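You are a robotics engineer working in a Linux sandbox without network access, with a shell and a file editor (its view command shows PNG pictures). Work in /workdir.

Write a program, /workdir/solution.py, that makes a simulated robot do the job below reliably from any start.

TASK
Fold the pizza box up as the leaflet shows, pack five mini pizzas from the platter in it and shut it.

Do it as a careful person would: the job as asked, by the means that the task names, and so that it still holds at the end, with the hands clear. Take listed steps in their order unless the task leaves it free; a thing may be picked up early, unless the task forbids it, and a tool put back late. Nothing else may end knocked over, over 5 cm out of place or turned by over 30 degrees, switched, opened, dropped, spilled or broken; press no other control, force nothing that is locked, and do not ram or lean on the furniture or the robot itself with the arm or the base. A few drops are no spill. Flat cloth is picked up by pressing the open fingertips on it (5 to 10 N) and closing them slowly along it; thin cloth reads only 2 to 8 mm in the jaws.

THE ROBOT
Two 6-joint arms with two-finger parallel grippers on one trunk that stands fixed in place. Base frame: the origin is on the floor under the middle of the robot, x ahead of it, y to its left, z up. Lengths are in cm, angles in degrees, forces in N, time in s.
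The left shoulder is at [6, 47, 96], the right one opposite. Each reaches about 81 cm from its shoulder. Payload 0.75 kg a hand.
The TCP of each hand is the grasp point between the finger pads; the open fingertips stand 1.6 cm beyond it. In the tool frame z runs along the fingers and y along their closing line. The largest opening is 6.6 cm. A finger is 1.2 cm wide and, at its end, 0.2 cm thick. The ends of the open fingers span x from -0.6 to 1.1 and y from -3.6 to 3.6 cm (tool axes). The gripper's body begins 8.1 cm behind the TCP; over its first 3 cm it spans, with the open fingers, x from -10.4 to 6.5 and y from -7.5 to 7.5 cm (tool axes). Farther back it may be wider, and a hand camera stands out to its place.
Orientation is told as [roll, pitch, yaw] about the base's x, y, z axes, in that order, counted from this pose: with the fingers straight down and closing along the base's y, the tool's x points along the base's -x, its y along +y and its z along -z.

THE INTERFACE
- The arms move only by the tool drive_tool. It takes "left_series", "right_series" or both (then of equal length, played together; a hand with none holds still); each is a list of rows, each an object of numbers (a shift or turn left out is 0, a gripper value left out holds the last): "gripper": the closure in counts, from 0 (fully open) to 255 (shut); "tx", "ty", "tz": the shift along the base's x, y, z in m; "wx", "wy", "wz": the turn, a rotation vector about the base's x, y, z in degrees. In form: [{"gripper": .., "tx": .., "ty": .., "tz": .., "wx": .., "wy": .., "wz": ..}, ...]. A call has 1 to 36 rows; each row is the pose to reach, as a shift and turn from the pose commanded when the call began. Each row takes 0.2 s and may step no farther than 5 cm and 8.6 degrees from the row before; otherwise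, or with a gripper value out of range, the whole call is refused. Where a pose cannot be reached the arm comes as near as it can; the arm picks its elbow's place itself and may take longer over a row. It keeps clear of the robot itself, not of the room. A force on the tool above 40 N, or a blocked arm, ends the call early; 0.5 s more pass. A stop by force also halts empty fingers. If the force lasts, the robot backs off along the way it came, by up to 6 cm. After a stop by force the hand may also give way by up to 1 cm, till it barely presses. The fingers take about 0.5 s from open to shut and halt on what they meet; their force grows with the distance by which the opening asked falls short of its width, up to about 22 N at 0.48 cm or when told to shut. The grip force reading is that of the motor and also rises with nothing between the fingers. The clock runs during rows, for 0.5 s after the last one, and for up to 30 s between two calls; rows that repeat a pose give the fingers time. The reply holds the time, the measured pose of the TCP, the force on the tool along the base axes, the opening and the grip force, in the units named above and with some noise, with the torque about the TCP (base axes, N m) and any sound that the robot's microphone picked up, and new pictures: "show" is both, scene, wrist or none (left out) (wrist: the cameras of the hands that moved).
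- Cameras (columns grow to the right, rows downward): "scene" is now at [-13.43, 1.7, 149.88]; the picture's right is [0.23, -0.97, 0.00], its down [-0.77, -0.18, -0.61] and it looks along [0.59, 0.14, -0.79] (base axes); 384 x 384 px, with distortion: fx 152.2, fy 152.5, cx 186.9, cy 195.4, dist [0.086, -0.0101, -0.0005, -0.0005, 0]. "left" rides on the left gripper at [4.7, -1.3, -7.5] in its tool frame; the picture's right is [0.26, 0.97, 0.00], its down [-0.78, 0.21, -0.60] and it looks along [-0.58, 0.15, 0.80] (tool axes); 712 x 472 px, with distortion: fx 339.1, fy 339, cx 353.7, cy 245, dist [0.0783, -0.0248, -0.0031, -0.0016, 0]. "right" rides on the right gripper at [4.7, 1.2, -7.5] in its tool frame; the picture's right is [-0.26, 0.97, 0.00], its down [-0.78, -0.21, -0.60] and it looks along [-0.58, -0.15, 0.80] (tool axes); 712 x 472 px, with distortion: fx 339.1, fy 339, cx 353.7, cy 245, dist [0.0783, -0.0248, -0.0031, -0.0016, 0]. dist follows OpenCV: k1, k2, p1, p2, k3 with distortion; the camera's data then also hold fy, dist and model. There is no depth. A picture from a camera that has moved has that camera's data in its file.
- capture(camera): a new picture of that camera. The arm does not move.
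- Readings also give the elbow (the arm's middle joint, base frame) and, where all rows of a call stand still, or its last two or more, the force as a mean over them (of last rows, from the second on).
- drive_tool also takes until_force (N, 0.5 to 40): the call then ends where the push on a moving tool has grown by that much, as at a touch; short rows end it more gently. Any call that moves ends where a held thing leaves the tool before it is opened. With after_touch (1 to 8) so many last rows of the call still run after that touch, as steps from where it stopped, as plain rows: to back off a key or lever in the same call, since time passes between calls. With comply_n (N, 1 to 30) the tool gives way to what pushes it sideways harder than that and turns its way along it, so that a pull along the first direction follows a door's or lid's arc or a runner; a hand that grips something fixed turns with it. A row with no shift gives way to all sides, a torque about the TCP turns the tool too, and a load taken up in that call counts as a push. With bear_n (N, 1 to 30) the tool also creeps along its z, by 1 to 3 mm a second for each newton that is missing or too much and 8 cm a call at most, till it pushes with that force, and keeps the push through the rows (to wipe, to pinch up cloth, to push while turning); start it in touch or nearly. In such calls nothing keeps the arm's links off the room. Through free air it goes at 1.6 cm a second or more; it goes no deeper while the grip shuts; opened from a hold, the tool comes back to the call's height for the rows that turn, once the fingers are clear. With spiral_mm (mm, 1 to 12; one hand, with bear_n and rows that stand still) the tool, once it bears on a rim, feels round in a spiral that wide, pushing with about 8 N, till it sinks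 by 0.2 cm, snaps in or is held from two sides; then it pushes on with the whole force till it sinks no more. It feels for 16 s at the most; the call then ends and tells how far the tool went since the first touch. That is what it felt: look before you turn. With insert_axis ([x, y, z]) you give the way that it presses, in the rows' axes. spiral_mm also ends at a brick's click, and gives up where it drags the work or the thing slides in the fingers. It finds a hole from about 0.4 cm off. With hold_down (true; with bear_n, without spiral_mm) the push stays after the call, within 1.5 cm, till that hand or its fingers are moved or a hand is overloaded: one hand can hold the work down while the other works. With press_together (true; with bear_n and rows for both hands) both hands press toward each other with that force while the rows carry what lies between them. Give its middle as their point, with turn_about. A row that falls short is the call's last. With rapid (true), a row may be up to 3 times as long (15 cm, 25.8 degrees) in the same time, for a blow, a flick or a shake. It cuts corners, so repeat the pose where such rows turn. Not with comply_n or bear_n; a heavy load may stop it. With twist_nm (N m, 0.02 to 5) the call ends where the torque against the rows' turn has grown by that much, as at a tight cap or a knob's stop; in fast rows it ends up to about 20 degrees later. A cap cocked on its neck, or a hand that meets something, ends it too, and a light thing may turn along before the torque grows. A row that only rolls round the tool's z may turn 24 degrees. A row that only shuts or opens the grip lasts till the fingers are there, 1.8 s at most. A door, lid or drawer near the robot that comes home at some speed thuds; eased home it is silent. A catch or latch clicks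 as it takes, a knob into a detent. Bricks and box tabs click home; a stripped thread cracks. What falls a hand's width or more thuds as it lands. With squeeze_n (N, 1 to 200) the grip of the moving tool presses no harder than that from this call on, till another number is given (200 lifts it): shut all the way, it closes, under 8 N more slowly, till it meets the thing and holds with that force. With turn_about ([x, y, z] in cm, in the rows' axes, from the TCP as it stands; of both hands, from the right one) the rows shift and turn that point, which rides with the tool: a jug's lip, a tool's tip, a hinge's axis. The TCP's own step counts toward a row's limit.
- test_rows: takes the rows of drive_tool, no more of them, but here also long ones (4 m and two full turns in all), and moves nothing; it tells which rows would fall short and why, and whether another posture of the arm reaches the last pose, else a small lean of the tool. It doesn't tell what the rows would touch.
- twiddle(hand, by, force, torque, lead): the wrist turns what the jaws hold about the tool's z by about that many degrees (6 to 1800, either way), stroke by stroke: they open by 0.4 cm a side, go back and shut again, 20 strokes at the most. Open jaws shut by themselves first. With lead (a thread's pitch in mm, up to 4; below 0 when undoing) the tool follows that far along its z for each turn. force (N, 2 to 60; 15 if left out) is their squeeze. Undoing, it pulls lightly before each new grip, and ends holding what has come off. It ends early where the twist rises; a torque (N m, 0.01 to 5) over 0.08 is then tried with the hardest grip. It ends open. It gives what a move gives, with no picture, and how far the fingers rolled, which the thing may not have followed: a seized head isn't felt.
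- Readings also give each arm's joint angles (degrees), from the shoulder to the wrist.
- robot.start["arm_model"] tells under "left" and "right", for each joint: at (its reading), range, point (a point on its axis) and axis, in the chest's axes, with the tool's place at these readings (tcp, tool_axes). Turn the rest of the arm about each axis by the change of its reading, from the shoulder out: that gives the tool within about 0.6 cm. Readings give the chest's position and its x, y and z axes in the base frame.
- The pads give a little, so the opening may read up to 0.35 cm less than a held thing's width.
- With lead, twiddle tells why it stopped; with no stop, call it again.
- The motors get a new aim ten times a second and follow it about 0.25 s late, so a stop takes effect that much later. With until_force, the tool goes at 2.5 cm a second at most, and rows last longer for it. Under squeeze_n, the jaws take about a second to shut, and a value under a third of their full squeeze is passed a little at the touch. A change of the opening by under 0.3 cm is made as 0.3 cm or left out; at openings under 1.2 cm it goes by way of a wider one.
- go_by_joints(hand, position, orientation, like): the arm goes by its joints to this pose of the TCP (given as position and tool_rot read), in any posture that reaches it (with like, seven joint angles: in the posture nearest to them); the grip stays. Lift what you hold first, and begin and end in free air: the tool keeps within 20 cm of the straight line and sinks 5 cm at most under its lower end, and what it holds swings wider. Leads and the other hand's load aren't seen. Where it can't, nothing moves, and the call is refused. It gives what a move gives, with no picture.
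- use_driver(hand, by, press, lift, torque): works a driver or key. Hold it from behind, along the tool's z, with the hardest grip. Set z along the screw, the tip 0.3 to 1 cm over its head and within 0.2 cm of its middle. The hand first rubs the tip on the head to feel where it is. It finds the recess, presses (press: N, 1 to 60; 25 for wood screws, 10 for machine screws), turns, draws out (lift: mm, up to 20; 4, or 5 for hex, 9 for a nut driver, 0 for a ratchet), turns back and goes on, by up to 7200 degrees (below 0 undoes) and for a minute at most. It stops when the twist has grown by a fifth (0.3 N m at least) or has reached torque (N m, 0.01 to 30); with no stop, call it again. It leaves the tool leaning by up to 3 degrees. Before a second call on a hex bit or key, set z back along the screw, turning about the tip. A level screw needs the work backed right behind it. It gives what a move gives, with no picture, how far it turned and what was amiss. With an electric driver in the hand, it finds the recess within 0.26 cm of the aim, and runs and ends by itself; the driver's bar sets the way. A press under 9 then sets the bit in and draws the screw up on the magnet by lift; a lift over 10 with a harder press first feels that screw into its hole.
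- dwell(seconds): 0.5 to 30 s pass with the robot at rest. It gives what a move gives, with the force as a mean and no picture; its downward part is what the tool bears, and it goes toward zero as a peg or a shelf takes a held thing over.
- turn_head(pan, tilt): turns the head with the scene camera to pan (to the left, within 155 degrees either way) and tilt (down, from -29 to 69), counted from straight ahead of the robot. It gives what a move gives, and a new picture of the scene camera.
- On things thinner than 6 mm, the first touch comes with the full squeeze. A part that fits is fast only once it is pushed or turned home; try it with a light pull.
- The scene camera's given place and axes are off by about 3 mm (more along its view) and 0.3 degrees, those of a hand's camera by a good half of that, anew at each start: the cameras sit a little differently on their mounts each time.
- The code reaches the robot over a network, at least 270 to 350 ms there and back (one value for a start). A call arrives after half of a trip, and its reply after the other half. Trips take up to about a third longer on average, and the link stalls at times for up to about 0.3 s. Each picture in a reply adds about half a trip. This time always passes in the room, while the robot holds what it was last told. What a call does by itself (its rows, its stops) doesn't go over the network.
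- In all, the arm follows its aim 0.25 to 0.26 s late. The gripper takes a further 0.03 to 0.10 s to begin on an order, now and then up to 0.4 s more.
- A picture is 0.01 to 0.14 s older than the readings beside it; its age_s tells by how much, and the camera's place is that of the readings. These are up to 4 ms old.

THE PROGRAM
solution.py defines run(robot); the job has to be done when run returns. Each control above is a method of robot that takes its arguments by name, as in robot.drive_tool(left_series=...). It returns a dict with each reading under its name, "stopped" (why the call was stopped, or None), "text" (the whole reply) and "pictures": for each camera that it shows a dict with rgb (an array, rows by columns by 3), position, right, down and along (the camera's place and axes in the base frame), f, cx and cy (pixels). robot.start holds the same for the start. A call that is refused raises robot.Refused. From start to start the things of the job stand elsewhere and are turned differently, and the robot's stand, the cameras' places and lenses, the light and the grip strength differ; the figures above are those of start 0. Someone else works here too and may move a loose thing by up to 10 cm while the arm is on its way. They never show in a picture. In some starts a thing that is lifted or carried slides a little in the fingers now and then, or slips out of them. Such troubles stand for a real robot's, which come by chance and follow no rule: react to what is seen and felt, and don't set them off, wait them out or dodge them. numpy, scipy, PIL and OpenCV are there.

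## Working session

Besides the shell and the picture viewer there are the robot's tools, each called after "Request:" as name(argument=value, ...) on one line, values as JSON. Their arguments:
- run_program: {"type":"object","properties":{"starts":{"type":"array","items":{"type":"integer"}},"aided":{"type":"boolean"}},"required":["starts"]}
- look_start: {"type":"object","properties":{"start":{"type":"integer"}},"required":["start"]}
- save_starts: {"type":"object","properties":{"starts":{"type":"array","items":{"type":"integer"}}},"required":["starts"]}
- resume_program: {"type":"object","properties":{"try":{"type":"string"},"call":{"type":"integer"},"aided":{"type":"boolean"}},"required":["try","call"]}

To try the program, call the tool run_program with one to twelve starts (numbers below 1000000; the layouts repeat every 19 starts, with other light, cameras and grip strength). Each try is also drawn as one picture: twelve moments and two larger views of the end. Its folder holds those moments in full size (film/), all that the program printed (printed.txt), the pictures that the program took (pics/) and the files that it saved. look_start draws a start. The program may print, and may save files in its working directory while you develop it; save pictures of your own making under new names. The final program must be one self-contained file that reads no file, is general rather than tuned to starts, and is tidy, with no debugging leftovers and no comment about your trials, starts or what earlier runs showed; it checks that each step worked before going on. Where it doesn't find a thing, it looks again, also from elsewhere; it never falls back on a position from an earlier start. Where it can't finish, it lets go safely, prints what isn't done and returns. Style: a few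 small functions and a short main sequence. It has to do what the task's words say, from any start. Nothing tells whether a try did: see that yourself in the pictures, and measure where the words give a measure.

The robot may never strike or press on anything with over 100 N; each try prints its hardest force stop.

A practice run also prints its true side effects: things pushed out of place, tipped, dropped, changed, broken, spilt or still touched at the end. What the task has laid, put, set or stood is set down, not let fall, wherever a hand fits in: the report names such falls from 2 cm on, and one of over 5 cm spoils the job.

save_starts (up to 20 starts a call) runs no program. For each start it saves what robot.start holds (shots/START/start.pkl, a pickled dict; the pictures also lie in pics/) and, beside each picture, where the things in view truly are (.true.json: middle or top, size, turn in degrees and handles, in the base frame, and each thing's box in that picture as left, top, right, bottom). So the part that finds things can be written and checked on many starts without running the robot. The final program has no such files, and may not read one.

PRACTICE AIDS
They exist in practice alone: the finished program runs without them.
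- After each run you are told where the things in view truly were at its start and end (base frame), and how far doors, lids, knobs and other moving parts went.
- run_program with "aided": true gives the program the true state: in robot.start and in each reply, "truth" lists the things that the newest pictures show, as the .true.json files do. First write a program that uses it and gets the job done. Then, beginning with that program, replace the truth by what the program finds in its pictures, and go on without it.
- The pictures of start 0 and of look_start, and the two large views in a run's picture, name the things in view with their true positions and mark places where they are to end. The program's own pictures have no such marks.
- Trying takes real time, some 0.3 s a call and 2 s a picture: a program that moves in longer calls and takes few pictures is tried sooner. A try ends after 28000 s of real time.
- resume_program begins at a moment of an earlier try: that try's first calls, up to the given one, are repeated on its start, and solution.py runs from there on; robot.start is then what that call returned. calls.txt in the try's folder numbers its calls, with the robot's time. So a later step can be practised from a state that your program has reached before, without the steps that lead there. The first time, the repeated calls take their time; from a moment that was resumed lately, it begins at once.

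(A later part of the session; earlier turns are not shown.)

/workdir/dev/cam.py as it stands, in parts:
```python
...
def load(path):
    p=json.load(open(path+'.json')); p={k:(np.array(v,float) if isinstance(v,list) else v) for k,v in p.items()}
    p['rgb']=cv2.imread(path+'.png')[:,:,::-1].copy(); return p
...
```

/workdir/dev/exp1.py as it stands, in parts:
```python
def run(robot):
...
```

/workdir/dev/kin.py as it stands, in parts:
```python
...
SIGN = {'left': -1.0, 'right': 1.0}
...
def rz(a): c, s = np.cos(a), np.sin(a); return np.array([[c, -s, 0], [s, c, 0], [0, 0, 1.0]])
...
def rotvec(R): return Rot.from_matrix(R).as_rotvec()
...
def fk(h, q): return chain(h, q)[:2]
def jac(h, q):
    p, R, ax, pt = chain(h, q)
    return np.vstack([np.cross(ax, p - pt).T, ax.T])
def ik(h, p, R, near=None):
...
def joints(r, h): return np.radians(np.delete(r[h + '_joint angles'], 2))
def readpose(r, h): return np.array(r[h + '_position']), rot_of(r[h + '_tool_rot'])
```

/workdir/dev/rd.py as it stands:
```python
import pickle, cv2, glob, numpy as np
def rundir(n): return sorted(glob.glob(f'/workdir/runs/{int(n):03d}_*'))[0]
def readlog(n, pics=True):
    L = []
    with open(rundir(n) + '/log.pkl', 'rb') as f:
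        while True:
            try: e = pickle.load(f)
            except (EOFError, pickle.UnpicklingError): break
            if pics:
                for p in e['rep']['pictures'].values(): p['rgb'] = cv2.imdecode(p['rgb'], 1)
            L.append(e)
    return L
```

```bash
cd /workdir; ls runs runs/005_start15 | head -30; cat > dev/an1.py <<'EOF'
import sys; sys.path.insert(0,'dev')
from kin import *; from rd import *
np.set_printoptions(precision=2,suppress=True,linewidth=200)
L=readlog(5,False)
for e in L:
    n=e['note']
    if 'q' in n:
        h=n['h']; r=e['rep']; q=joints(r,h); p,R=readpose(r,h)
        F=np.r_[r[h+'_ft_force'],np.array(r[h+'_torque'])*100]
        tau=jac(h,q).T@F/100
        print(h[0],'dq',np.round(np.degrees(n['q']-n['q0'])).astype(int),'err',np.degrees(n['q']-q),'tau',tau,'fk',fk(h,q)[0]-p, 't',r['clock'])
EOF
python3 dev/an1.py
```

```text
runs:
002_start1
003_start12
004_start12
005_start12
005_start15

runs/005_start15:
calls.txt
film
film.png
log.pkl
pics
printed.txt
solution.py
l dq [ 15  26  23 -26 -69  13] err [ 0.32 -0.43  0.39 -0.57 -0.37  0.86] tau [-0.1  -0.84 -0.75 -0.07 -0.09 -0.  ] fk [ 0.04 -0.05  0.02] t 8.1
l dq [  1   9 -23  13  27  37] err [ 0.32 -0.42 -0.52 -0.22 -0.09  0.62] tau [-0.33  0.18  2.06 -0.04  1.11 -0.06] fk [ 0.03  0.   -0.03] t 11.3
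l dq [ -9   1   8  65 -24 -72] err [-0.2  -0.27  0.13  0.62 -0.27 -0.68] tau [ 0.18 -1.13 -0.56  0.06  0.12 -0.02] fk [ 0.05 -0.05  0.04] t 16.2
l dq [ -3  12 -28 -45  33 -50] err [ 0.03 -0.39 -0.66 -0.25  0.13 -0.12] tau [0.45 0.42 2.2  0.1  1.29 0.02] fk [ 0.   -0.01 -0.03] t 20.0
l dq [  4 -24  33  -8  -8  87] err [ 0.21 -1.48  0.01 -0.52 -0.04  0.7 ] tau [-0.46  0.32 -1.74 -0.1  -1.04  0.06] fk [ 0.   -0.03 -0.05] t 26.0
l dq [ 16  35 -54   2  19 -96] err [ 0.12 -0.58 -0.48  0.17 -0.14 -0.1 ] tau [ 0.13 -0.16  0.45 -0.02  0.53 -0.01] fk [ 0.06 -0.01 -0.04] t 32.2
l dq [-19 -29  37  27 -15  90] err [-0.15 -1.85  0.15  0.4  -0.4   0.15] tau [ 0.13  0.58 -1.78  0.23 -1.22 -0.05] fk [ 0.01 -0.01 -0.04] t 38.0
l dq [ 18  13 -15 -31   4 -73] err [ 0.12 -0.42 -0.81 -0.26  0.05 -0.12] tau [-0.13  0.37  2.01  0.1   1.2   0.07] fk [ 0.   -0.07 -0.03] t 43.1
l dq [-2  2  2  7  7 -7] err [-0.18 -0.42  0.19  0.44  0.25 -0.32] tau [ 0.34 -0.91 -0.92  0.06 -0.36 -0.02] fk [ 0.05 -0.02 -0.04] t 44.7
l dq [  3  -5   9 -23 -31   8] err [ 0.08 -1.9   0.05  0.01 -0.41 -0.15] tau [ 0.27  0.96 -1.4   0.03 -0.95  0.03] fk [ 0.06 -0.02 -0.05] t 47.5
l dq [-7 -8 13 12 15 48] err [-0.14 -1.55 -0.07  0.1   0.36  0.46] tau [ 0.22  0.58 -1.7  -0.05 -1.33 -0.04] fk [ 0.04  0.   -0.05] t 51.4
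l dq [ 10   9 -13  14 -20  75] err [ 0.05 -0.36 -0.91  0.36 -0.19 -0.05] tau [-0.22  0.1   1.86 -0.03  1.09  0.05] fk [ 0.01  0.   -0.02] t 56.4
l dq [  2   2 -14 -12  31 -54] err [ 0.13 -0.31 -0.85 -0.11  0.33 -0.25] tau [-0.05  0.49  2.19  0.06  1.22 -0.01] fk [-0.02 -0.04  0.01] t 60.4
l dq [-2  2 -2  7 -7  7] err [-0.07 -0.51 -0.45  0.09 -0.47  0.35] tau [ 0.1   0.83  2.18 -0.    1.31  0.02] fk [ 0.04 -0.05  0.03] t 62.2
l dq [-13  -7  13  13  -3 -50] err [-0.19 -1.62 -0.03  0.59 -0.26 -0.76] tau [ 0.13  0.57 -2.14  0.14 -1.39 -0.05] fk [ 0.05 -0.01  0.04] t 66.0
l dq [-13 -18  17  -1   2 -35] err [-0.04 -1.3  -0.22  0.04  0.28  0.06] tau [ 0.23  0.39 -1.57  0.09 -1.16 -0.09] fk [ 0.06 -0.02  0.05] t 69.1
l dq [ -4  14  -5   6 -10 -34] err [ 0.08 -0.48 -0.49  0.15 -0.43  0.09] tau [ 0.35  0.06  1.53 -0.12  0.97 -0.05] fk [ 0.03 -0.01 -0.06] t 72.1
l dq [21  3 -1  3 -6 64] err [-0.02 -0.23 -0.79  0.11 -0.01  0.18] tau [ 0.05 -0.2   1.38 -0.22  0.81 -0.06] fk [-0.02 -0.   -0.01] t 76.6
l dq [2 2 2 7 7 7] err [ 0.08 -0.23  0.21  0.31 -0.01 -0.22] tau [-0.06 -0.7  -0.38  0.13 -0.09  0.06] fk [ 0.04 -0.02 -0.  ] t 78.2
l dq [ -6  -6  -7 -18 -11 -83] err [ 0.1  -1.8  -0.58 -0.04 -0.24  0.24] tau [-0.23  2.22  1.43 -0.06  0.27  0.05] fk [-0.03 -0.03 -0.03] t 83.6
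l dq [-15 -11   5  14  16 -15] err [-0.25 -1.54  0.    0.37  0.38  0.01] tau [-0.51  0.47 -1.71  0.02 -1.34 -0.06] fk [ 0.02 -0.   -0.03] t 85.8
l dq [ 15  14 -10 -16  -3  79] err [ 0.08 -0.46 -0.51  0.25 -0.22  0.13] tau [-0.04 -0.27  1.46 -0.16  1.04 -0.03] fk [ 0.05  0.01 -0.02] t 91.0
l dq [ 15   3 -16 -16  27 102] err [-0.08 -0.54 -0.43 -0.04 -0.14 -0.19] tau [-0.09  0.01  1.39  0.05  1.06  0.01] fk [ 0.02 -0.08  0.03] t 97.5
l dq [-2 -2  2  7  7 -7] err [-0.28 -1.94  0.17  0.26  0.26 -0.49] tau [-0.34 -0.04 -2.18 -0.16 -1.74 -0.02] fk [-0.04 -0.06 -0.01] t 99.1
l dq [ 2 -2  2 -5 -4 64] err [ 0.28 -1.81 -0.21 -0.25  0.15  0.68] tau [ 0.01 -0.12 -2.5   0.09 -1.65  0.02] fk [ 0.06 -0.02 -0.03] t 103.7
l dq [ -7  -2  18  27 -39 -76] err [-0.13 -1.76  0.07  0.78 -0.29 -0.63] tau [ 0.12  0.91 -1.48  0.05 -0.89 -0.08] fk [ 0.02 -0.   -0.01] t 108.8
r dq [ 42  65 -54  -9 -41 -58] err [ 0.   -0.53 -0.99 -0.14 -0.05 -0.05] tau [-0.82  0.28  2.42 -0.01  1.84  0.03] fk [ 0.06  0.01 -0.08] t 115.5
r dq [ -3  -7  20  -8  -2 -33] err [-0.32 -2.21 -0.08  0.16 -0.13 -0.44] tau [ 0.1   0.5  -2.14 -0.09 -1.53  0.03] fk [-0.01  0.09  0.01] t 118.5
r dq [ -9  -4 -11  23  18  28] err [-0.07 -2.55 -0.4   0.34 -0.07  0.34] tau [-0.27  2.2   0.89 -0.18 -0.25 -0.03] fk [-0.    0.02  0.02] t 121.2
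r dq [-7  6 -7  7  4 74] err [-0.04 -0.77 -0.35  0.16 -0.21  0.15] tau [ 0.5   0.31  2.26 -0.03  1.84 -0.01] fk [-0.02  0.04 -0.01] t 126.2
r dq [-2 -2 -2 -7 -7  7] err [ 0.06 -2.07 -1.25 -0.24 -0.01  0.25] tau [-0.15  1.84  0.74 -0.04 -0.08  0.  ] fk [ 0.07  0.01 -0.07] t 127.8
r dq [ 15   7  -4 -17  -5 -47] err [-0.04 -0.64 -0.5  -0.08 -0.42 -0.16] tau [-0.33  0.99  2.73  0.14  2.01  0.06] fk [ 0.04  0.01 -0.04] t 131.5
r dq [-12  -5  15  28   4 -29] err [-0.17 -2.22 -0.16  0.46  0.14 -0.41] tau [-0.43  0.93 -1.19 -0.11 -1.45 -0.04] fk [ 0.01  0.03 -0.02] t 134.3
r dq [ 16  -8   5 -32  -6 -19] err [-0.08 -2.33  0.09 -0.23 -0.27 -0.15] tau [ 0.63  0.64 -2.05  0.1  -1.71  0.06] fk [0.   0.03 0.  ] t 137.2
r dq [-5 -5  5  1 10 29] err [-0.1  -2.12 -0.08  0.03  0.08  0.34] tau [ 0.69 -0.02 -2.58 -0.08 -1.91 -0.06] fk [ 0.    0.03 -0.07] t 140.0
r dq [-2  2  2 -7 -7 -7] err [ 0.1  -0.42  0.22 -0.37 -0.72 -0.06] tau [-0.13 -1.28 -0.96 -0.1  -0.12  0.06] fk [ 0.03 -0.01 -0.02] t 141.6
r dq [ -6  27 -43  30  -6 -86] err [-0.27 -0.23 -1.29  0.58  0.07 -0.29] tau [ 0.01  0.52  1.95 -0.14  1.84 -0.06] fk [-0.    0.06  0.06] t 147.4
r dq [  2 -22  35   0  -4   7] err [ 0.13 -2.28 -0.04  0.28 -0.2   0.  ] tau [-0.59  0.25 -2.65 -0.11 -1.96 -0.06] fk [ 0.02  0.03 -0.03] t 150.5
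r dq [ -6  15 -38 -14  44  27] err [-0.09 -0.7  -0.41 -0.12 -0.15  0.27] tau [-0.01  1.32  2.94  0.12  2.84 -0.04] fk [ 0.03  0.03 -0.06] t 153.9
r dq [ 8 -3  2  3  6 89] err [ 0.15 -1.99 -0.76  0.18  0.53  0.45] tau [ 0.34 -0.65 -2.23  0.01 -2.42  0.01] fk [-0.02  0.05 -0.  ] t 159.8
r dq [-2  2 -2 -7  7 -7] err [-0.05 -0.29 -1.16 -0.22  0.23 -0.05] tau [-0.47  1.51  2.72  0.04  2.42  0.02] fk [ 0.02  0.   -0.06] t 161.4
r dq [ -3   8   8  18 -35  70] err [-0.19 -0.5   0.    0.26 -0.18  0.38] tau [-0.2  -1.5  -1.   -0.1  -0.25 -0.06] fk [0.04 0.01 0.01] t 166.2
r dq [ 14 -11   1 -20  10  70] err [-0.06 -2.44 -0.38 -0.    0.09  0.07] tau [ 0.13  1.32 -0.26  0.14 -1.12  0.02] fk [ 0.04 -0.    0.  ] t 171.2
r dq [ -8 -22  53  24 -54 -62] err [-0.02 -2.06  0.07 -0.13 -0.42 -0.02] tau [ 0.22  0.73 -1.84  0.06 -1.   -0.04] fk [ 0.03  0.04 -0.01] t 175.7
r dq [  4  28 -43 -17  33 -92] err [-0.03 -0.44 -0.79  0.17 -0.09 -0.56] tau [-0.17  0.92  2.73  0.08  2.07  0.06] fk [0.02 0.04 0.02] t 181.7
r dq [-2  2  2 -7  7  7] err [-0.03 -0.54  0.21 -0.23  0.01  0.34] tau [-0.19 -1.61 -1.11 -0.06 -0.38  0.05] fk [-0.03  0.05 -0.06] t 183.5
```

```bash
cd /workdir; ls -la --time-style=full-iso runs/005_start12 runs/005_start15 | head -30; cat > /tmp/chk.py <<'EOF'
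import sys,signal; sys.path.insert(0,'/workdir/dev')
from kin import *
import pickle,json
class R:
    Refused=Exception; n=0
    start={'truth':json.load(open('/workdir/shots/12/pics/000_scene.true.json'))['things']}
    def __getattr__(s,k):
        def f(**kw): R.n+=1; return {'stopped':None}
        return f
Log=lambda r:r
exec(open('/workdir/dev/exp1.py').read())
def h(*a): print('stuck after',R.n,'calls'); sys.exit()
signal.signal(signal.SIGALRM,h); signal.alarm(60)
run(R()); print('ended',R.n)
EOF
python3 /tmp/chk.py
```

```text
runs/005_start12:
total 17440
drwxr-xr-x 4 agent agent     4096 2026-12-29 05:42:44.972558662 +0000 .
drwxr-xr-x 7 agent agent     4096 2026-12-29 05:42:44.156558628 +0000 ..
drwxr-xr-x 2 agent agent     4096 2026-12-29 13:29:24.541739637 +0000 .link
-rw-r--r-- 1 agent agent 17824628 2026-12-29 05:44:47.024563810 +0000 log.pkl
drwxr-xr-x 2 agent agent     4096 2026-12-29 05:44:46.980426470 +0000 pics
-rw-r--r-- 1 agent agent       50 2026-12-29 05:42:58.040559213 +0000 printed.txt
-rw-r--r-- 1 agent agent     5340 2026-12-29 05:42:44.166777787 +0000 solution.py

runs/005_start15:
total 26236
drwxr-xr-x 4 agent agent     4096 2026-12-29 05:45:04.004564526 +0000 .
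drwxr-xr-x 7 agent agent     4096 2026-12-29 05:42:44.156558628 +0000 ..
-rw-r--r-- 1 agent agent     1242 1970-01-01 00:00:00.000000000 +0000 calls.txt
drwxr-xr-x 2 agent agent     4096 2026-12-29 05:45:03.976564525 +0000 film
-rw-r--r-- 1 agent agent  1069215 1970-01-01 00:00:00.000000000 +0000 film.png
-rw-r--r-- 1 agent agent 25763050 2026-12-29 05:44:57.504564252 +0000 log.pkl
drwxr-xr-x 2 agent agent     4096 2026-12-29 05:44:56.137381310 +0000 pics
-rw-r--r-- 1 agent agent        0 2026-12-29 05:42:44.112494468 +0000 printed.txt
-rw-r--r-- 1 agent agent     5340 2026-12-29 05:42:43.769197503 +0000 solution.py
stuck after 7 calls
```

```bash
cd /workdir
cat > dev/logrobot.py <<'EOF'
import pickle, cv2, threading, os, time, sys
class Log:
    def __init__(self, robot, limit=3000):
        self.r = robot; self.Refused = robot.Refused; self.start = robot.start; self.f = open('log.pkl', 'wb'); self.n = 0
        self.note = {}; self.t0 = time.time(); self.idle = time.time(); self.limit = limit
        threading.Thread(target=self.watch, daemon=True).start()
        self.put('start', {}, robot.start)
    def watch(self):
        ev = threading.Event()
        while True:
            ev.wait(5)
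            if (self.idle and time.time() - self.idle > 240) or time.time() - self.t0 > self.limit + 200:
                print('WATCHDOG', flush=True); os._exit(3)
    def put(self, name, kw, rep):
        rep = dict(rep); rep.pop('text', None) if name == 'capture' else None
        rep['pictures'] = {c: {**p, 'rgb': cv2.imencode('.jpg', p['rgb'], [1, 97, 7, 0x111111])[1]} for c, p in (rep.get('pictures') or {}).items()}
        pickle.dump(dict(n=self.n, name=name, kw=kw, rep=rep, note=self.note, real=time.time() - self.t0), self.f); self.f.flush(); self.note = {}; self.n += 1
    def __getattr__(self, name):
        def call(**kw):
            if time.time() - self.t0 > self.limit: raise SystemExit('real-time limit')
            self.idle = None
            try: rep = getattr(self.r, name)(**kw)
            finally: self.idle = time.time()
            self.put(name, kw, rep); return rep
        return call
EOF
sed -i 's/def rundir(n):.*/def rundir(n): return sorted(glob.glob(f"\/workdir\/runs\/{int(n):03d}_*" if str(n).isdigit() else "\/workdir\/runs\/" + n))[-1]/' dev/rd.py
cat > dev/an1.py <<'EOF'
import sys; sys.path.insert(0,'dev')
from kin import *; from rd import *
np.set_printoptions(precision=3,suppress=True,linewidth=200)
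for run in ['005_start12','005_start15']:
  L=readlog(run,False)
  for hh in SIGN:
    E=[];D=[];Q=[];F=[]
    for e in L:
        n=e['note']
        if 'q' in n and n['h']==hh:
            h=n['h']; r=e['rep']; q=joints(r,h); p,R=readpose(r,h)
            qr=ik(h,p,R,q)
            E.append(np.degrees(n['q']-qr)); D.append(np.degrees(n['q']-n['q0'])); Q.append(q); F.append(fk(h,q)[0]-p)
    if not E: continue
    E,D,Q=map(np.array,(E,D,Q))
    print(run,hh,len(E),'fk',np.mean(F,0))
    for j in range(6):
        ok=np.abs(D[:,j])>1.9
        A=np.c_[np.ones(len(E)),np.sign(D[:,j])][ok]
        x=np.linalg.lstsq(A,E[ok,j],rcond=None)[0]
        print('  j',j,x,np.std(E[ok,j]-A@x))
EOF
python3 dev/an1.py; cat runs/005_start12/printed.txt; python3 -c "
import cv2; print(cv2.IMWRITE_JPEG_SAMPLING_FACTOR, hex(cv2.IMWRITE_JPEG_SAMPLING_FACTOR_444))"
```

```text
005_start12 left 26 fk [ 0.024 -0.022 -0.014]
  j 0 [-0.01   0.108] 0.12209108034106353
  j 1 [-0.964  0.629] 0.14659842356974018
  j 2 [-0.387  0.34 ] 0.1643106577552898
  j 3 [0.069 0.23 ] 0.24827739318597697
  j 4 [0.002 0.192] 0.1973197932856824
  j 5 [-0.037  0.232] 0.33653423483290545
005_start12 right 20 fk [ 0.016  0.027 -0.02 ]
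  j 0 [-0.034  0.052] 0.0990127465388893
  j 1 [-1.248  0.868] 0.1957038114263648
  j 2 [-0.609  0.381] 0.38362289016775764
  j 3 [0.062 0.207] 0.15434752934453483
  j 4 [-0.013  0.187] 0.2571200014916039
  j 5 [-0.004  0.2  ] 0.16183032977389733
005_start15 left 27 fk [ 0.03  -0.027 -0.012]
  j 0 [0.012 0.116] 0.06853130714750343
  j 1 [-0.972  0.742] 0.2121138752965481
  j 2 [-0.482  0.497] 0.23202720176334135
  j 3 [-0.075  0.192] 0.2266644168716011
  j 4 [-0.021  0.174] 0.20775525620488067
  j 5 [0.082 0.229] 0.21641360915944477
005_start15 right 27 fk [ 0.01   0.023 -0.033]
  j 0 [-0.043  0.107] 0.10469390283426656
  j 1 [-1.263  0.897] 0.20812684416891616
  j 2 [-0.576  0.417] 0.29913863870497576
  j 3 [-0.012  0.21 ] 0.246988661491445
  j 4 [0.101 0.237] 0.2398469149686792
  j 5 [-0.008  0.205] 0.2152712520757691
row 1 steps farther than a row can; nothing moved
7 0x111111
```

```bash
cd /workdir; cat > dev/box.py <<'EOF'
import numpy as np, cv2
from scipy.spatial.transform import Rotation as Rot
CARD = 0.3
def _both(pts): return [(u, v) for u, v in pts] + [(-u, v) for u, v in pts[::-1]]
PANELS = {
    'base': (None, (0, 0), (0, 0), _both([(9.65, -10.16), (9.65, 10.16)])),
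    'front': ('base', (0, -10.16), (0, -1), _both([(9.75, -14.96), (9.75, -10.16)])),
    'top': ('front', (0, -14.96), (0, -1), _both([(9.3, -15.64), (9.3, -14.96)])),
    'inner': ('top', (0, -15.64), (0, -1), _both([(9.2, -20.2), (9.3, -15.64)])),
    'back': ('base', (0, 10.16), (0, 1), _both([(9.65, 10.16), (9.65, 14.96)])),
    'lid': ('back', (0, 14.96), (0, 1), _both([(9.2, 14.96), (9.2, 34.3)])),
    'flap': ('lid', (0, 34.3), (0, 1), _both([(8.75, 34.3), (7.6, 38.4)])),
}
for _s, _k in ((-1, '-'), (1, '+')):
    for _n, _p, _h, _e, _o in (
            ('side', 'base', (9.65, 0), (1, 0), [(9.65, -9.83), (14.45, -9.83), (14.45, 9.83), (9.65, 9.83)]),
            ('fear', 'side' + _k, (0, -9.83), (0, -1), [(9.95, -15.75), (13.1, -15.75), (14.3, -13.95), (14.3, -9.83), (9.95, -9.83)]),
            ('bear', 'side' + _k, (0, 9.83), (0, 1), [(9.95, 9.83), (14.3, 9.83), (14.3, 13.5), (13.2, 15.35), (9.95, 15.35)]),
            ('wing', 'lid', (9.2, 0), (1, 0), [(9.2, 15.5), (10.4, 15.85), (11.5, 16.8), (12.4, 18.2), (13.15, 20.1), (13.15, 32.3), (9.2, 33.7)])):
        PANELS[_n + _k] = (_p, (_s * _h[0], _h[1]), (_s * _e[0], _e[1]), [(_s * u, v) for u, v in _o[::_s]])
NAMES = list(PANELS)
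MARKS = [('base', (s * 3.6, -9.55), (s * 7.0, -9.55), 0.5) for s in (-1, 1)]

def frames(ang):
    out = {'base': (np.eye(3), np.array([0, 0, CARD / 2]))}
    for n, (par, h, e, _) in list(PANELS.items())[1:]:
        a = np.radians(ang.get(n, 0.0)); c, s = np.cos(a), np.sin(a)
        e = np.array([*e, 0.0]); z = np.array([0, 0, 1.0]); h = np.array([*h, 0.0])
        R = np.eye(3) + (c - 1) * (np.outer(e, e) + np.outer(z, z)) + s * (np.outer(z, e) - np.outer(e, z))
        Rp, tp = out[par]
        out[n] = (Rp @ R, tp + Rp @ (h - R @ h))
    return out

def _sides(n):
    o = np.array(PANELS[n][3], float); d = np.roll(o, -1, 0) - o
    return o, d, np.c_[d[:, 1], -d[:, 0]] / np.linalg.norm(d, axis=1, keepdims=True)
SIDES = {n: _sides(n) for n in NAMES}

def cast(F, eye, X):
    """Nearest panel on the rays from eye through X: (index or -1, share of the way to X)."""
    best, who = np.full(len(X), np.inf), np.full(len(X), -1)
    for i, n in enumerate(NAMES):
        R, t = F[n]; o, _, nor = SIDES[n]
        e = (eye - t) @ R; d = (X - eye) @ R
        s = -e[2] / np.where(np.abs(d[:, 2]) < 1e-9, 1e-9, d[:, 2])
        P = e[:2] + s[:, None] * d[:, :2]
        hit = (s > 0) & (s < best) & ((P @ nor.T - (o * nor).sum(1)).max(1) < 0.17)
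        best[hit], who[hit] = s[hit], i
    return who, best

def _samples(step=0.6):
    S = []
    for i, n in enumerate(NAMES):
        for j, (o, d, nor) in enumerate(zip(*SIDES[n])):
            k = max(1, int(round(np.linalg.norm(d) / step)))
            S += [(i, *(o + d * (m + 0.5) / k), *nor, j) for m in range(k)]
    for n, a, b, w in MARKS:
        S += [(NAMES.index(n), *(np.array(a) + (np.array(b) - a) * (m + 0.5) / 8), 0, 1, -1) for m in range(8)]
    return np.array(S)
SAMPLES = _samples()

def project(pic, R, t, X):
    c = (X - t) @ R; z = np.maximum(c[:, 2], 0.5)
    x, y = c[:, 0] / z, c[:, 1] / z; r2 = np.minimum(x * x + y * y, 3.0)
    k1, k2, p1, p2, k3 = pic['dist']; g = 1 + r2 * (k1 + r2 * (k2 + r2 * k3))
    return np.c_[pic['f'] * (x * g + 2 * p1 * x * y + p2 * (r2 + 2 * x * x)) + pic['cx'],
                 pic['fy'] * (y * g + 2 * p2 * x * y + p1 * (r2 + 2 * y * y)) + pic['cy']]

def place(F, idx, P):
    Rs = np.array([F[n][0] for n in NAMES])[idx]; ts = np.array([F[n][1] for n in NAMES])[idx]
    return np.einsum('nij,nj->ni', Rs, P) + ts

def draw(pic, R, t, ang, scale=1.0):
    im = cv2.resize(pic['rgb'][:, :, ::-1], None, fx=scale, fy=scale, interpolation=cv2.INTER_CUBIC)
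    F = frames(ang); S = SAMPLES; idx = S[:, 0].astype(int)
    X = place(F, idx, np.c_[S[:, 1:3], np.zeros(len(S))]); who, s = cast(F, t, X)
    ok = ((1 - s) * np.linalg.norm(X - t, axis=1) < 0.5) & (((X - t) @ R)[:, 2] > 1)
    for u, v in (project(pic, R, t, X[ok]) + 0.5) * scale - 0.5:
        if abs(u) < 5000 and abs(v) < 5000: cv2.circle(im, (int(u * 8), int(v * 8)), 8, (255, 0, 0), -1, cv2.LINE_AA, 3)
    return im
EOF
cat > dev/track.py <<'EOF'
from box import *
def layers(pic):
    rgb = cv2.GaussianBlur(pic['rgb'].astype(np.float32), (0, 0), 0.8)
    tot = rgb.sum(2)
    tan = (rgb[..., 0] - rgb[..., 2]) / (tot + 25)
    return np.dstack([tan, np.log(tot + 25), tot / 3])

def edge_points(pic, R, t, ang):
    F = frames(ang); S = SAMPLES; idx = S[:, 0].astype(int); n = len(S)
    P = np.c_[S[:, 1:3], np.zeros(n)]; N = np.c_[S[:, 3:5], np.zeros(n)]
    X = place(F, idx, P); out = place(F, idx, P + N) - X; up = place(F, idx, P + [0, 0, 1]) - X
    view = X - t; dist = np.linalg.norm(view, axis=1); view /= dist[:, None]
    across = np.cross(np.cross(up, out), view); across /= np.linalg.norm(across, axis=1, keepdims=True) + 1e-9
    across *= np.where((across * out).sum(1) < 0, -1, 1)[:, None]
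    mark = S[:, 5] < 0
    P[:, 2] = CARD / 2 * np.where(mark, -np.sign((up * view).sum(1)), np.sign((across * up).sum(1)))
    X = place(F, idx, P)
    who, s = cast(F, t, X - across * 0.4)
    seen = (who == idx) & (np.abs((up * view).sum(1)) > 0.12)
    beyond, s2 = cast(F, t, X + across * 0.45)
    far, _ = cast(F, t, X + across * 0.9)
    kind = np.where(mark, 2, np.where((beyond < 0) & (far < 0), 0, 1))
    upb = np.array([F[m][0][:, 2] for m in NAMES])[beyond]
    flat = (beyond >= 0) & (np.abs(s2 - 1) * dist < 0.5) & ((upb * up).sum(1) > 0.94)
    kind[flat & ~mark] = 3
    seen &= (kind != 1) | ((beyond >= 0) & ((s2 - 1) * dist > -0.8))
    uv = project(pic, R, t, X); d = project(pic, R, t, X + across * 0.1) - uv
    tang = project(pic, R, t, X + np.cross(up, out) * 0.1) - uv
    nor = np.c_[tang[:, 1], -tang[:, 0]]; nor /= np.linalg.norm(nor, axis=1, keepdims=True) + 1e-9
    nor *= np.sign((nor * d).sum(1))[:, None]
    h, w = pic['rgb'].shape[:2]
    seen &= (((X - t) @ R)[:, 2] > 2) & (uv[:, 0] > 3) & (uv[:, 0] < w - 4) & (uv[:, 1] > 3) & (uv[:, 1] < h - 4)
    seen &= (((X - t) @ R)[:, 2] > 0.5 * dist)
    return dict(idx=idx[seen], P=P[seen], uv=uv[seen], nor=nor[seen], kind=kind[seen], k=np.flatnonzero(seen),
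                px=np.abs((d * nor).sum(1))[seen] * 10)

def match(L, E, reach, dark=45, kinds=(0, 2, 3)):
    off = np.arange(-reach - 8, reach + 9, dtype=np.float32)
    m = (E['uv'][:, None] + E['nor'][:, None] * off[None, :, None]).astype(np.float32)
    prof = cv2.remap(L, m[..., 0], m[..., 1], cv2.INTER_LINEAR, borderValue=(0, 0, 0))
    tan, lum, val = prof[..., 0], prof[..., 1], prof[..., 2]
    c = np.arange(8, len(off) - 8)
    mean = lambda a, lo, hi: sum(a[:, c + k] for k in range(lo, hi + 1)) / (hi - lo + 1)
    lit = np.minimum(mean(val, -7, -4), mean(val, 4, 7)) > dark
    step = (mean(tan, -3, -1) - mean(tan, 1, 3)) / 0.05
    step *= np.clip((mean(tan, -7, -4) - mean(tan, 4, 7)) / 0.07, 0, 1)
    ridge = (np.minimum(mean(lum, -8, -5), mean(lum, 5, 8)) - mean(lum, -2, 2)) / 0.03
    slot = (np.minimum(mean(tan, -8, -6), mean(tan, 6, 8)) - mean(tan, -3, 3)) / 0.02
    fold = np.abs(mean(lum, -2, -1) - mean(lum, 1, 2)) / 0.05
    kind = E['kind'][:, None]
    score = np.select([kind == 0, kind == 1, kind == 2], [step, fold, slot], ridge) * lit * np.isin(kind, kinds)
    j = np.argmax(np.minimum(score, 4 + 0.2 * score) * (1 - 0.4 * (off[c] / (reach + 1)) ** 2), 1).clip(1, len(c) - 2)
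    r = np.arange(len(j)); a, b, d = score[r, j - 1], score[r, j], score[r, j + 1]
    sub = np.clip(0.5 * (a - d) / np.minimum(a - 2 * b + d, -1e-6), -0.5, 0.5)
    return off[c][j] + sub, (b > 1) & (b >= a) & (b >= d), lit[:, len(c) // 2]

def fit(pic, R, t, ang, free=(), reaches=(50, 30, 16, 8, 5, 4), sig=(4.0, 1.5), siga=15.0, dark=45):
    """Camera pose (R, t) in the box frame and the free angles that lay the model on the picture."""
    L = layers(pic); R0_, t0, a0 = R, t, dict(ang); x = np.zeros(6 + len(free))
    prior = np.r_[[np.radians(sig[0])] * 3, [sig[1]] * 3, [siga] * len(free)]
    def state(x):
        return Rot.from_rotvec(x[:3]).as_matrix() @ R0_, t0 + x[3:6], {**a0, **{n: a0.get(n, 0) + x[6 + i] for i, n in enumerate(free)}}
    info = dict(n=0, good=0, rms=9, cov=np.diag(prior ** 2))
    for reach in reaches:
        E = edge_points(pic, *state(x))
        if len(E['uv']) < 10: break
        d, ok, lit = match(L, E, reach, dark, (0,) if reach > 16 else (0, 1, 2, 3) if reach < 9 else (0, 2))
        if ok.sum() < 10: break
        goal = (E['uv'] + E['nor'] * d[:, None])[ok]; idx, P, nor = E['idx'][ok], E['P'][ok], E['nor'][ok]
        base = np.array([1, 0.6, 1, 0.5])[E['kind'][ok]]
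        def res(x):
            R, t, a = state(x)
            return ((project(pic, R, t, place(frames(a), idx, P)) - goal) * nor).sum(1)
        r0, x0 = res(x), x.copy()
        J = np.array([(res(x + e * s * 1e-3) - r0) / (s * 1e-3) for e, s in zip(np.eye(len(x)), prior)]).T
        for sc in (reach, reach / 2, reach / 4, reach / 4, max(reach / 6, 1), max(reach / 6, 1)):
            r = r0 + J @ (x - x0); w = base / (1 + (r / sc) ** 2) ** 2 / (2.5 + reach / 5) ** 2
            H = J.T @ (J * w[:, None]) + np.diag(prior ** -2.0)
            x = x - np.linalg.solve(H, J.T @ (w * r) + x / prior ** 2)
        good = np.abs(r) < 2
        info = dict(n=int((lit & (E['kind'] == 0)).sum()), good=int((good & (E['kind'][ok] == 0)).sum()), rms=float(np.sqrt(np.mean(r[good] ** 2))) if good.any() else 9,
                    cov=np.linalg.inv(H), k=E['k'][ok], r=r / E['px'][ok], kind=E['kind'][ok], goal=goal)
    return (*state(x), info)
def campose(pic): return np.array([pic['right'], pic['down'], pic['along']]).T, np.array(pic['position'], float)
def ortho(R): U, _, V = np.linalg.svd(R); return U @ V
EOF
cat > dev/an2.py <<'EOF'
import sys,time; sys.path.insert(0,'dev')
from kin import *; from rd import *; from track import *
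import pickle
np.set_printoptions(precision=2,suppress=True,linewidth=200)
out=[];ims=[]
for run,c,yaw in [('005_start12',[40.1,6.6,74],-1.0),('005_start15',[36.1,2.5,74],-0.8)]:
  B=rz(np.radians(yaw)); c=np.array(c)
  for e in readlog(run):
    n=e['note']
    if 'q' not in n: continue
    h=n['h']; pic=e['rep']['pictures'][h]; Rc,tc=campose(pic); Rc=ortho(Rc)
    t0=time.time()
    R,t,a,info=fit(pic,B.T@Rc,B.T@(tc-c),{})
    p,Rt=readpose(e['rep'],h); D=B@R@Rc.T; ptrue=B@t+c+D@(p-tc)
    print(h[0],info['n'],info['good'],round(info['rms'],2),'rot',np.degrees(rotvec(D)),'tool',Rt.T@np.degrees(rotvec(D)),'dp',ptrue-p,'sd',np.sqrt(np.diag(info['cov']))[3:],round(time.time()-t0,2))
    out.append(dict(run=run,h=h,p=p,R=Rt,q=ik(h,p,Rt,joints(e['rep'],h)),D=D,dp=ptrue-p,info=info,dq=n['q']-n['q0']))
    if len(out)%12==0: ims.append(draw(pic,R,t,{})[::-1,::-1])
pickle.dump(out,open('tmp/an2.pkl','wb'))
cv2.imwrite('tmp/a.png',np.vstack([np.hstack(ims[i:i+2]) for i in (0,2,4)]))
EOF
timeout 500 python3 dev/an2.py | awk 'NR%3==0'
```

```text
l 66 57 0.62 rot [ 1.22 -0.82 -4.87] tool [-0.51  1.65  4.79] dp [-0.38 -0.56 -0.2 ] sd [0.32 0.13 0.3 ] 0.07
l 80 64 0.75 rot [ 2.24 -0.74 -3.6 ] tool [-0.1   2.29  3.64] dp [-0.29  0.28 -0.07] sd [0.2  0.14 0.07] 0.07
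l 97 81 0.78 rot [ 1.62 -0.05 -4.26] tool [-0.11  1.97  4.11] dp [-0.1   0.46 -0.03] sd [0.15 0.07 0.1 ] 0.07
l 62 53 0.73 rot [ 2.26 -0.98 -4.23] tool [-1.48 -0.25  4.66] dp [-0.06 -0.17 -0.14] sd [0.16 0.18 0.16] 0.07
l 101 70 0.71 rot [ 1.53 -0.58 -4.58] tool [-0.65  1.47  4.59] dp [-0.27  0.11 -0.3 ] sd [0.18 0.13 0.13] 0.07
l 100 75 0.81 rot [ 1.36 -0.83 -4.88] tool [-0.13  1.47  4.91] dp [-0.45 -0.04 -0.3 ] sd [0.11 0.1  0.13] 0.07
l 141 132 0.85 rot [ 1.98 -0.66 -4.31] tool [1.74 0.47 4.43] dp [-0.39  0.18 -0.45] sd [0.28 0.1  0.12] 0.07
l 136 127 0.8 rot [ 1.91 -0.52 -3.95] tool [-2.03 -1.17  3.75] dp [ 0.09  0.07 -0.09] sd [0.14 0.12 0.11] 0.07
r 121 114 0.72 rot [2.08 0.03 1.54] tool [ 0.09 -2.48 -0.73] dp [-0.32  0.22  0.42] sd [0.18 0.12 0.19] 0.07
r 62 49 0.81 rot [ 2.87 -0.64  1.09] tool [-2.77 -0.76 -1.25] dp [-0.12  0.44  0.42] sd [0.39 0.16 0.17] 0.07
r 118 113 0.82 rot [ 2.78 -0.95  0.56] tool [-0.07 -2.82 -0.99] dp [-0.01  0.4   0.42] sd [0.21 0.06 0.09] 0.07
r 181 153 0.81 rot [1.79 0.6  1.57] tool [-0.41 -2.31 -0.71] dp [-0.5   0.39  0.12] sd [0.21 0.06 0.13] 0.07
r 160 133 0.83 rot [ 2.65 -0.18  2.17] tool [ 1.96 -2.17 -1.8 ] dp [-0.42  0.36  0.18] sd [0.26 0.09 0.12] 0.08
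r 68 50 0.73 rot [ 3.01 -0.95  1.57] tool [-3.01  0.67 -1.71] dp [-0.17  0.29  0.27] sd [0.23 0.22 0.18] 0.06
r 114 98 0.7 rot [2.12 0.08 1.32] tool [-0.97 -2.15 -0.84] dp [-0.29  0.81  0.36] sd [0.2  0.15 0.14] 0.07
l 64 59 0.71 rot [-0.73  1.33 -0.75] tool [1.31 0.75 0.75] dp [-0.29 -0.3   0.08] sd [0.41 0.51 0.35] 0.06
l 92 80 0.78 rot [-1.66  1.18 -1.01] tool [2.   0.28 1.05] dp [-0.1   0.33  0.04] sd [0.12 0.08 0.16] 0.07
l 55 48 0.78 rot [-1.31  1.7  -2.5 ] tool [-0.72 -2.19  2.36] dp [ 0.2  -0.18  0.33] sd [0.33 0.22 0.12] 0.06
l 152 135 0.83 rot [-2.07  1.7  -2.06] tool [ 1.43 -2.37  1.93] dp [0.13 0.26 0.17] sd [0.2  0.08 0.12] 0.07
l 68 62 0.55 rot [0.29 1.03 0.06] tool [ 0.59  0.87 -0.23] dp [0.03 0.06 0.31] sd [0.28 0.41 0.26] 0.06
l 123 104 0.68 rot [-2.25 -0.91 -0.87] tool [ 1.06 -2.03  1.19] dp [0.54 0.36 0.29] sd [0.2  0.12 0.17] 0.07
l 92 82 0.85 rot [ 1.02  1.23 -0.56] tool [1.48 0.31 0.76] dp [0.12 0.66 0.01] sd [0.42 0.23 0.18] 0.07
l 92 78 0.79 rot [-1.22  2.38 -2.53] tool [ 2.25 -1.49  2.51] dp [0.11 0.22 0.18] sd [0.31 0.2  0.07] 0.07
l 95 89 0.8 rot [-1.02  1.69 -0.86] tool [ 1.69 -1.1   0.74] dp [-0.08  0.39  0.27] sd [0.22 0.15 0.28] 0.07
r 76 66 0.78 rot [ 1.42 -2.51 -0.48] tool [-0.65 -2.81  0.48] dp [-0.18  0.69  0.2 ] sd [0.34 0.21 0.15] 0.07
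r 122 102 0.86 rot [ 1.53 -2.67 -1.  ] tool [ 1.14 -2.88  0.96] dp [-0.47  0.7   0.29] sd [0.37 0.17 0.2 ] 0.07
r 128 112 0.73 rot [ 0.22 -2.59 -0.77] tool [0.61 2.63 0.22] dp [-0.09  0.21 -0.05] sd [0.15 0.08 0.11] 0.08
r 127 108 0.85 rot [ 2.33 -1.14  1.42] tool [ 2.77 -0.83 -0.6 ] dp [-1.24  0.82  0.36] sd [0.25 0.11 0.13] 0.07
r 100 88 0.71 rot [ 0.85 -2.66 -0.37] tool [ 2.08 -1.89 -0.17] dp [-0.52  0.6   0.09] sd [0.19 0.16 0.08] 0.07
r 111 100 0.84 rot [ 1.61 -2.54  0.14] tool [ 2.7  -1.33  0.02] dp [-0.51  0.85  0.3 ] sd [0.29 0.16 0.15] 0.07
r 99 87 0.76 rot [ 1.02 -3.01 -0.72] tool [-1.61 -2.79  0.54] dp [-0.44  0.95  0.15] sd [0.22 0.28 0.15] 0.07
r 101 95 0.84 rot [ 2.3  -1.78  1.02] tool [ 1.21 -2.75 -0.68] dp [-1.01  0.58  0.42] sd [0.12 0.14 0.15] 0.06
r 81 79 0.85 rot [ 0.16 -2.12 -0.44] tool [ 0.67 -1.94 -0.71] dp [-0.42  0.39  0.04] sd [0.49 0.13 0.26] 0.06
```

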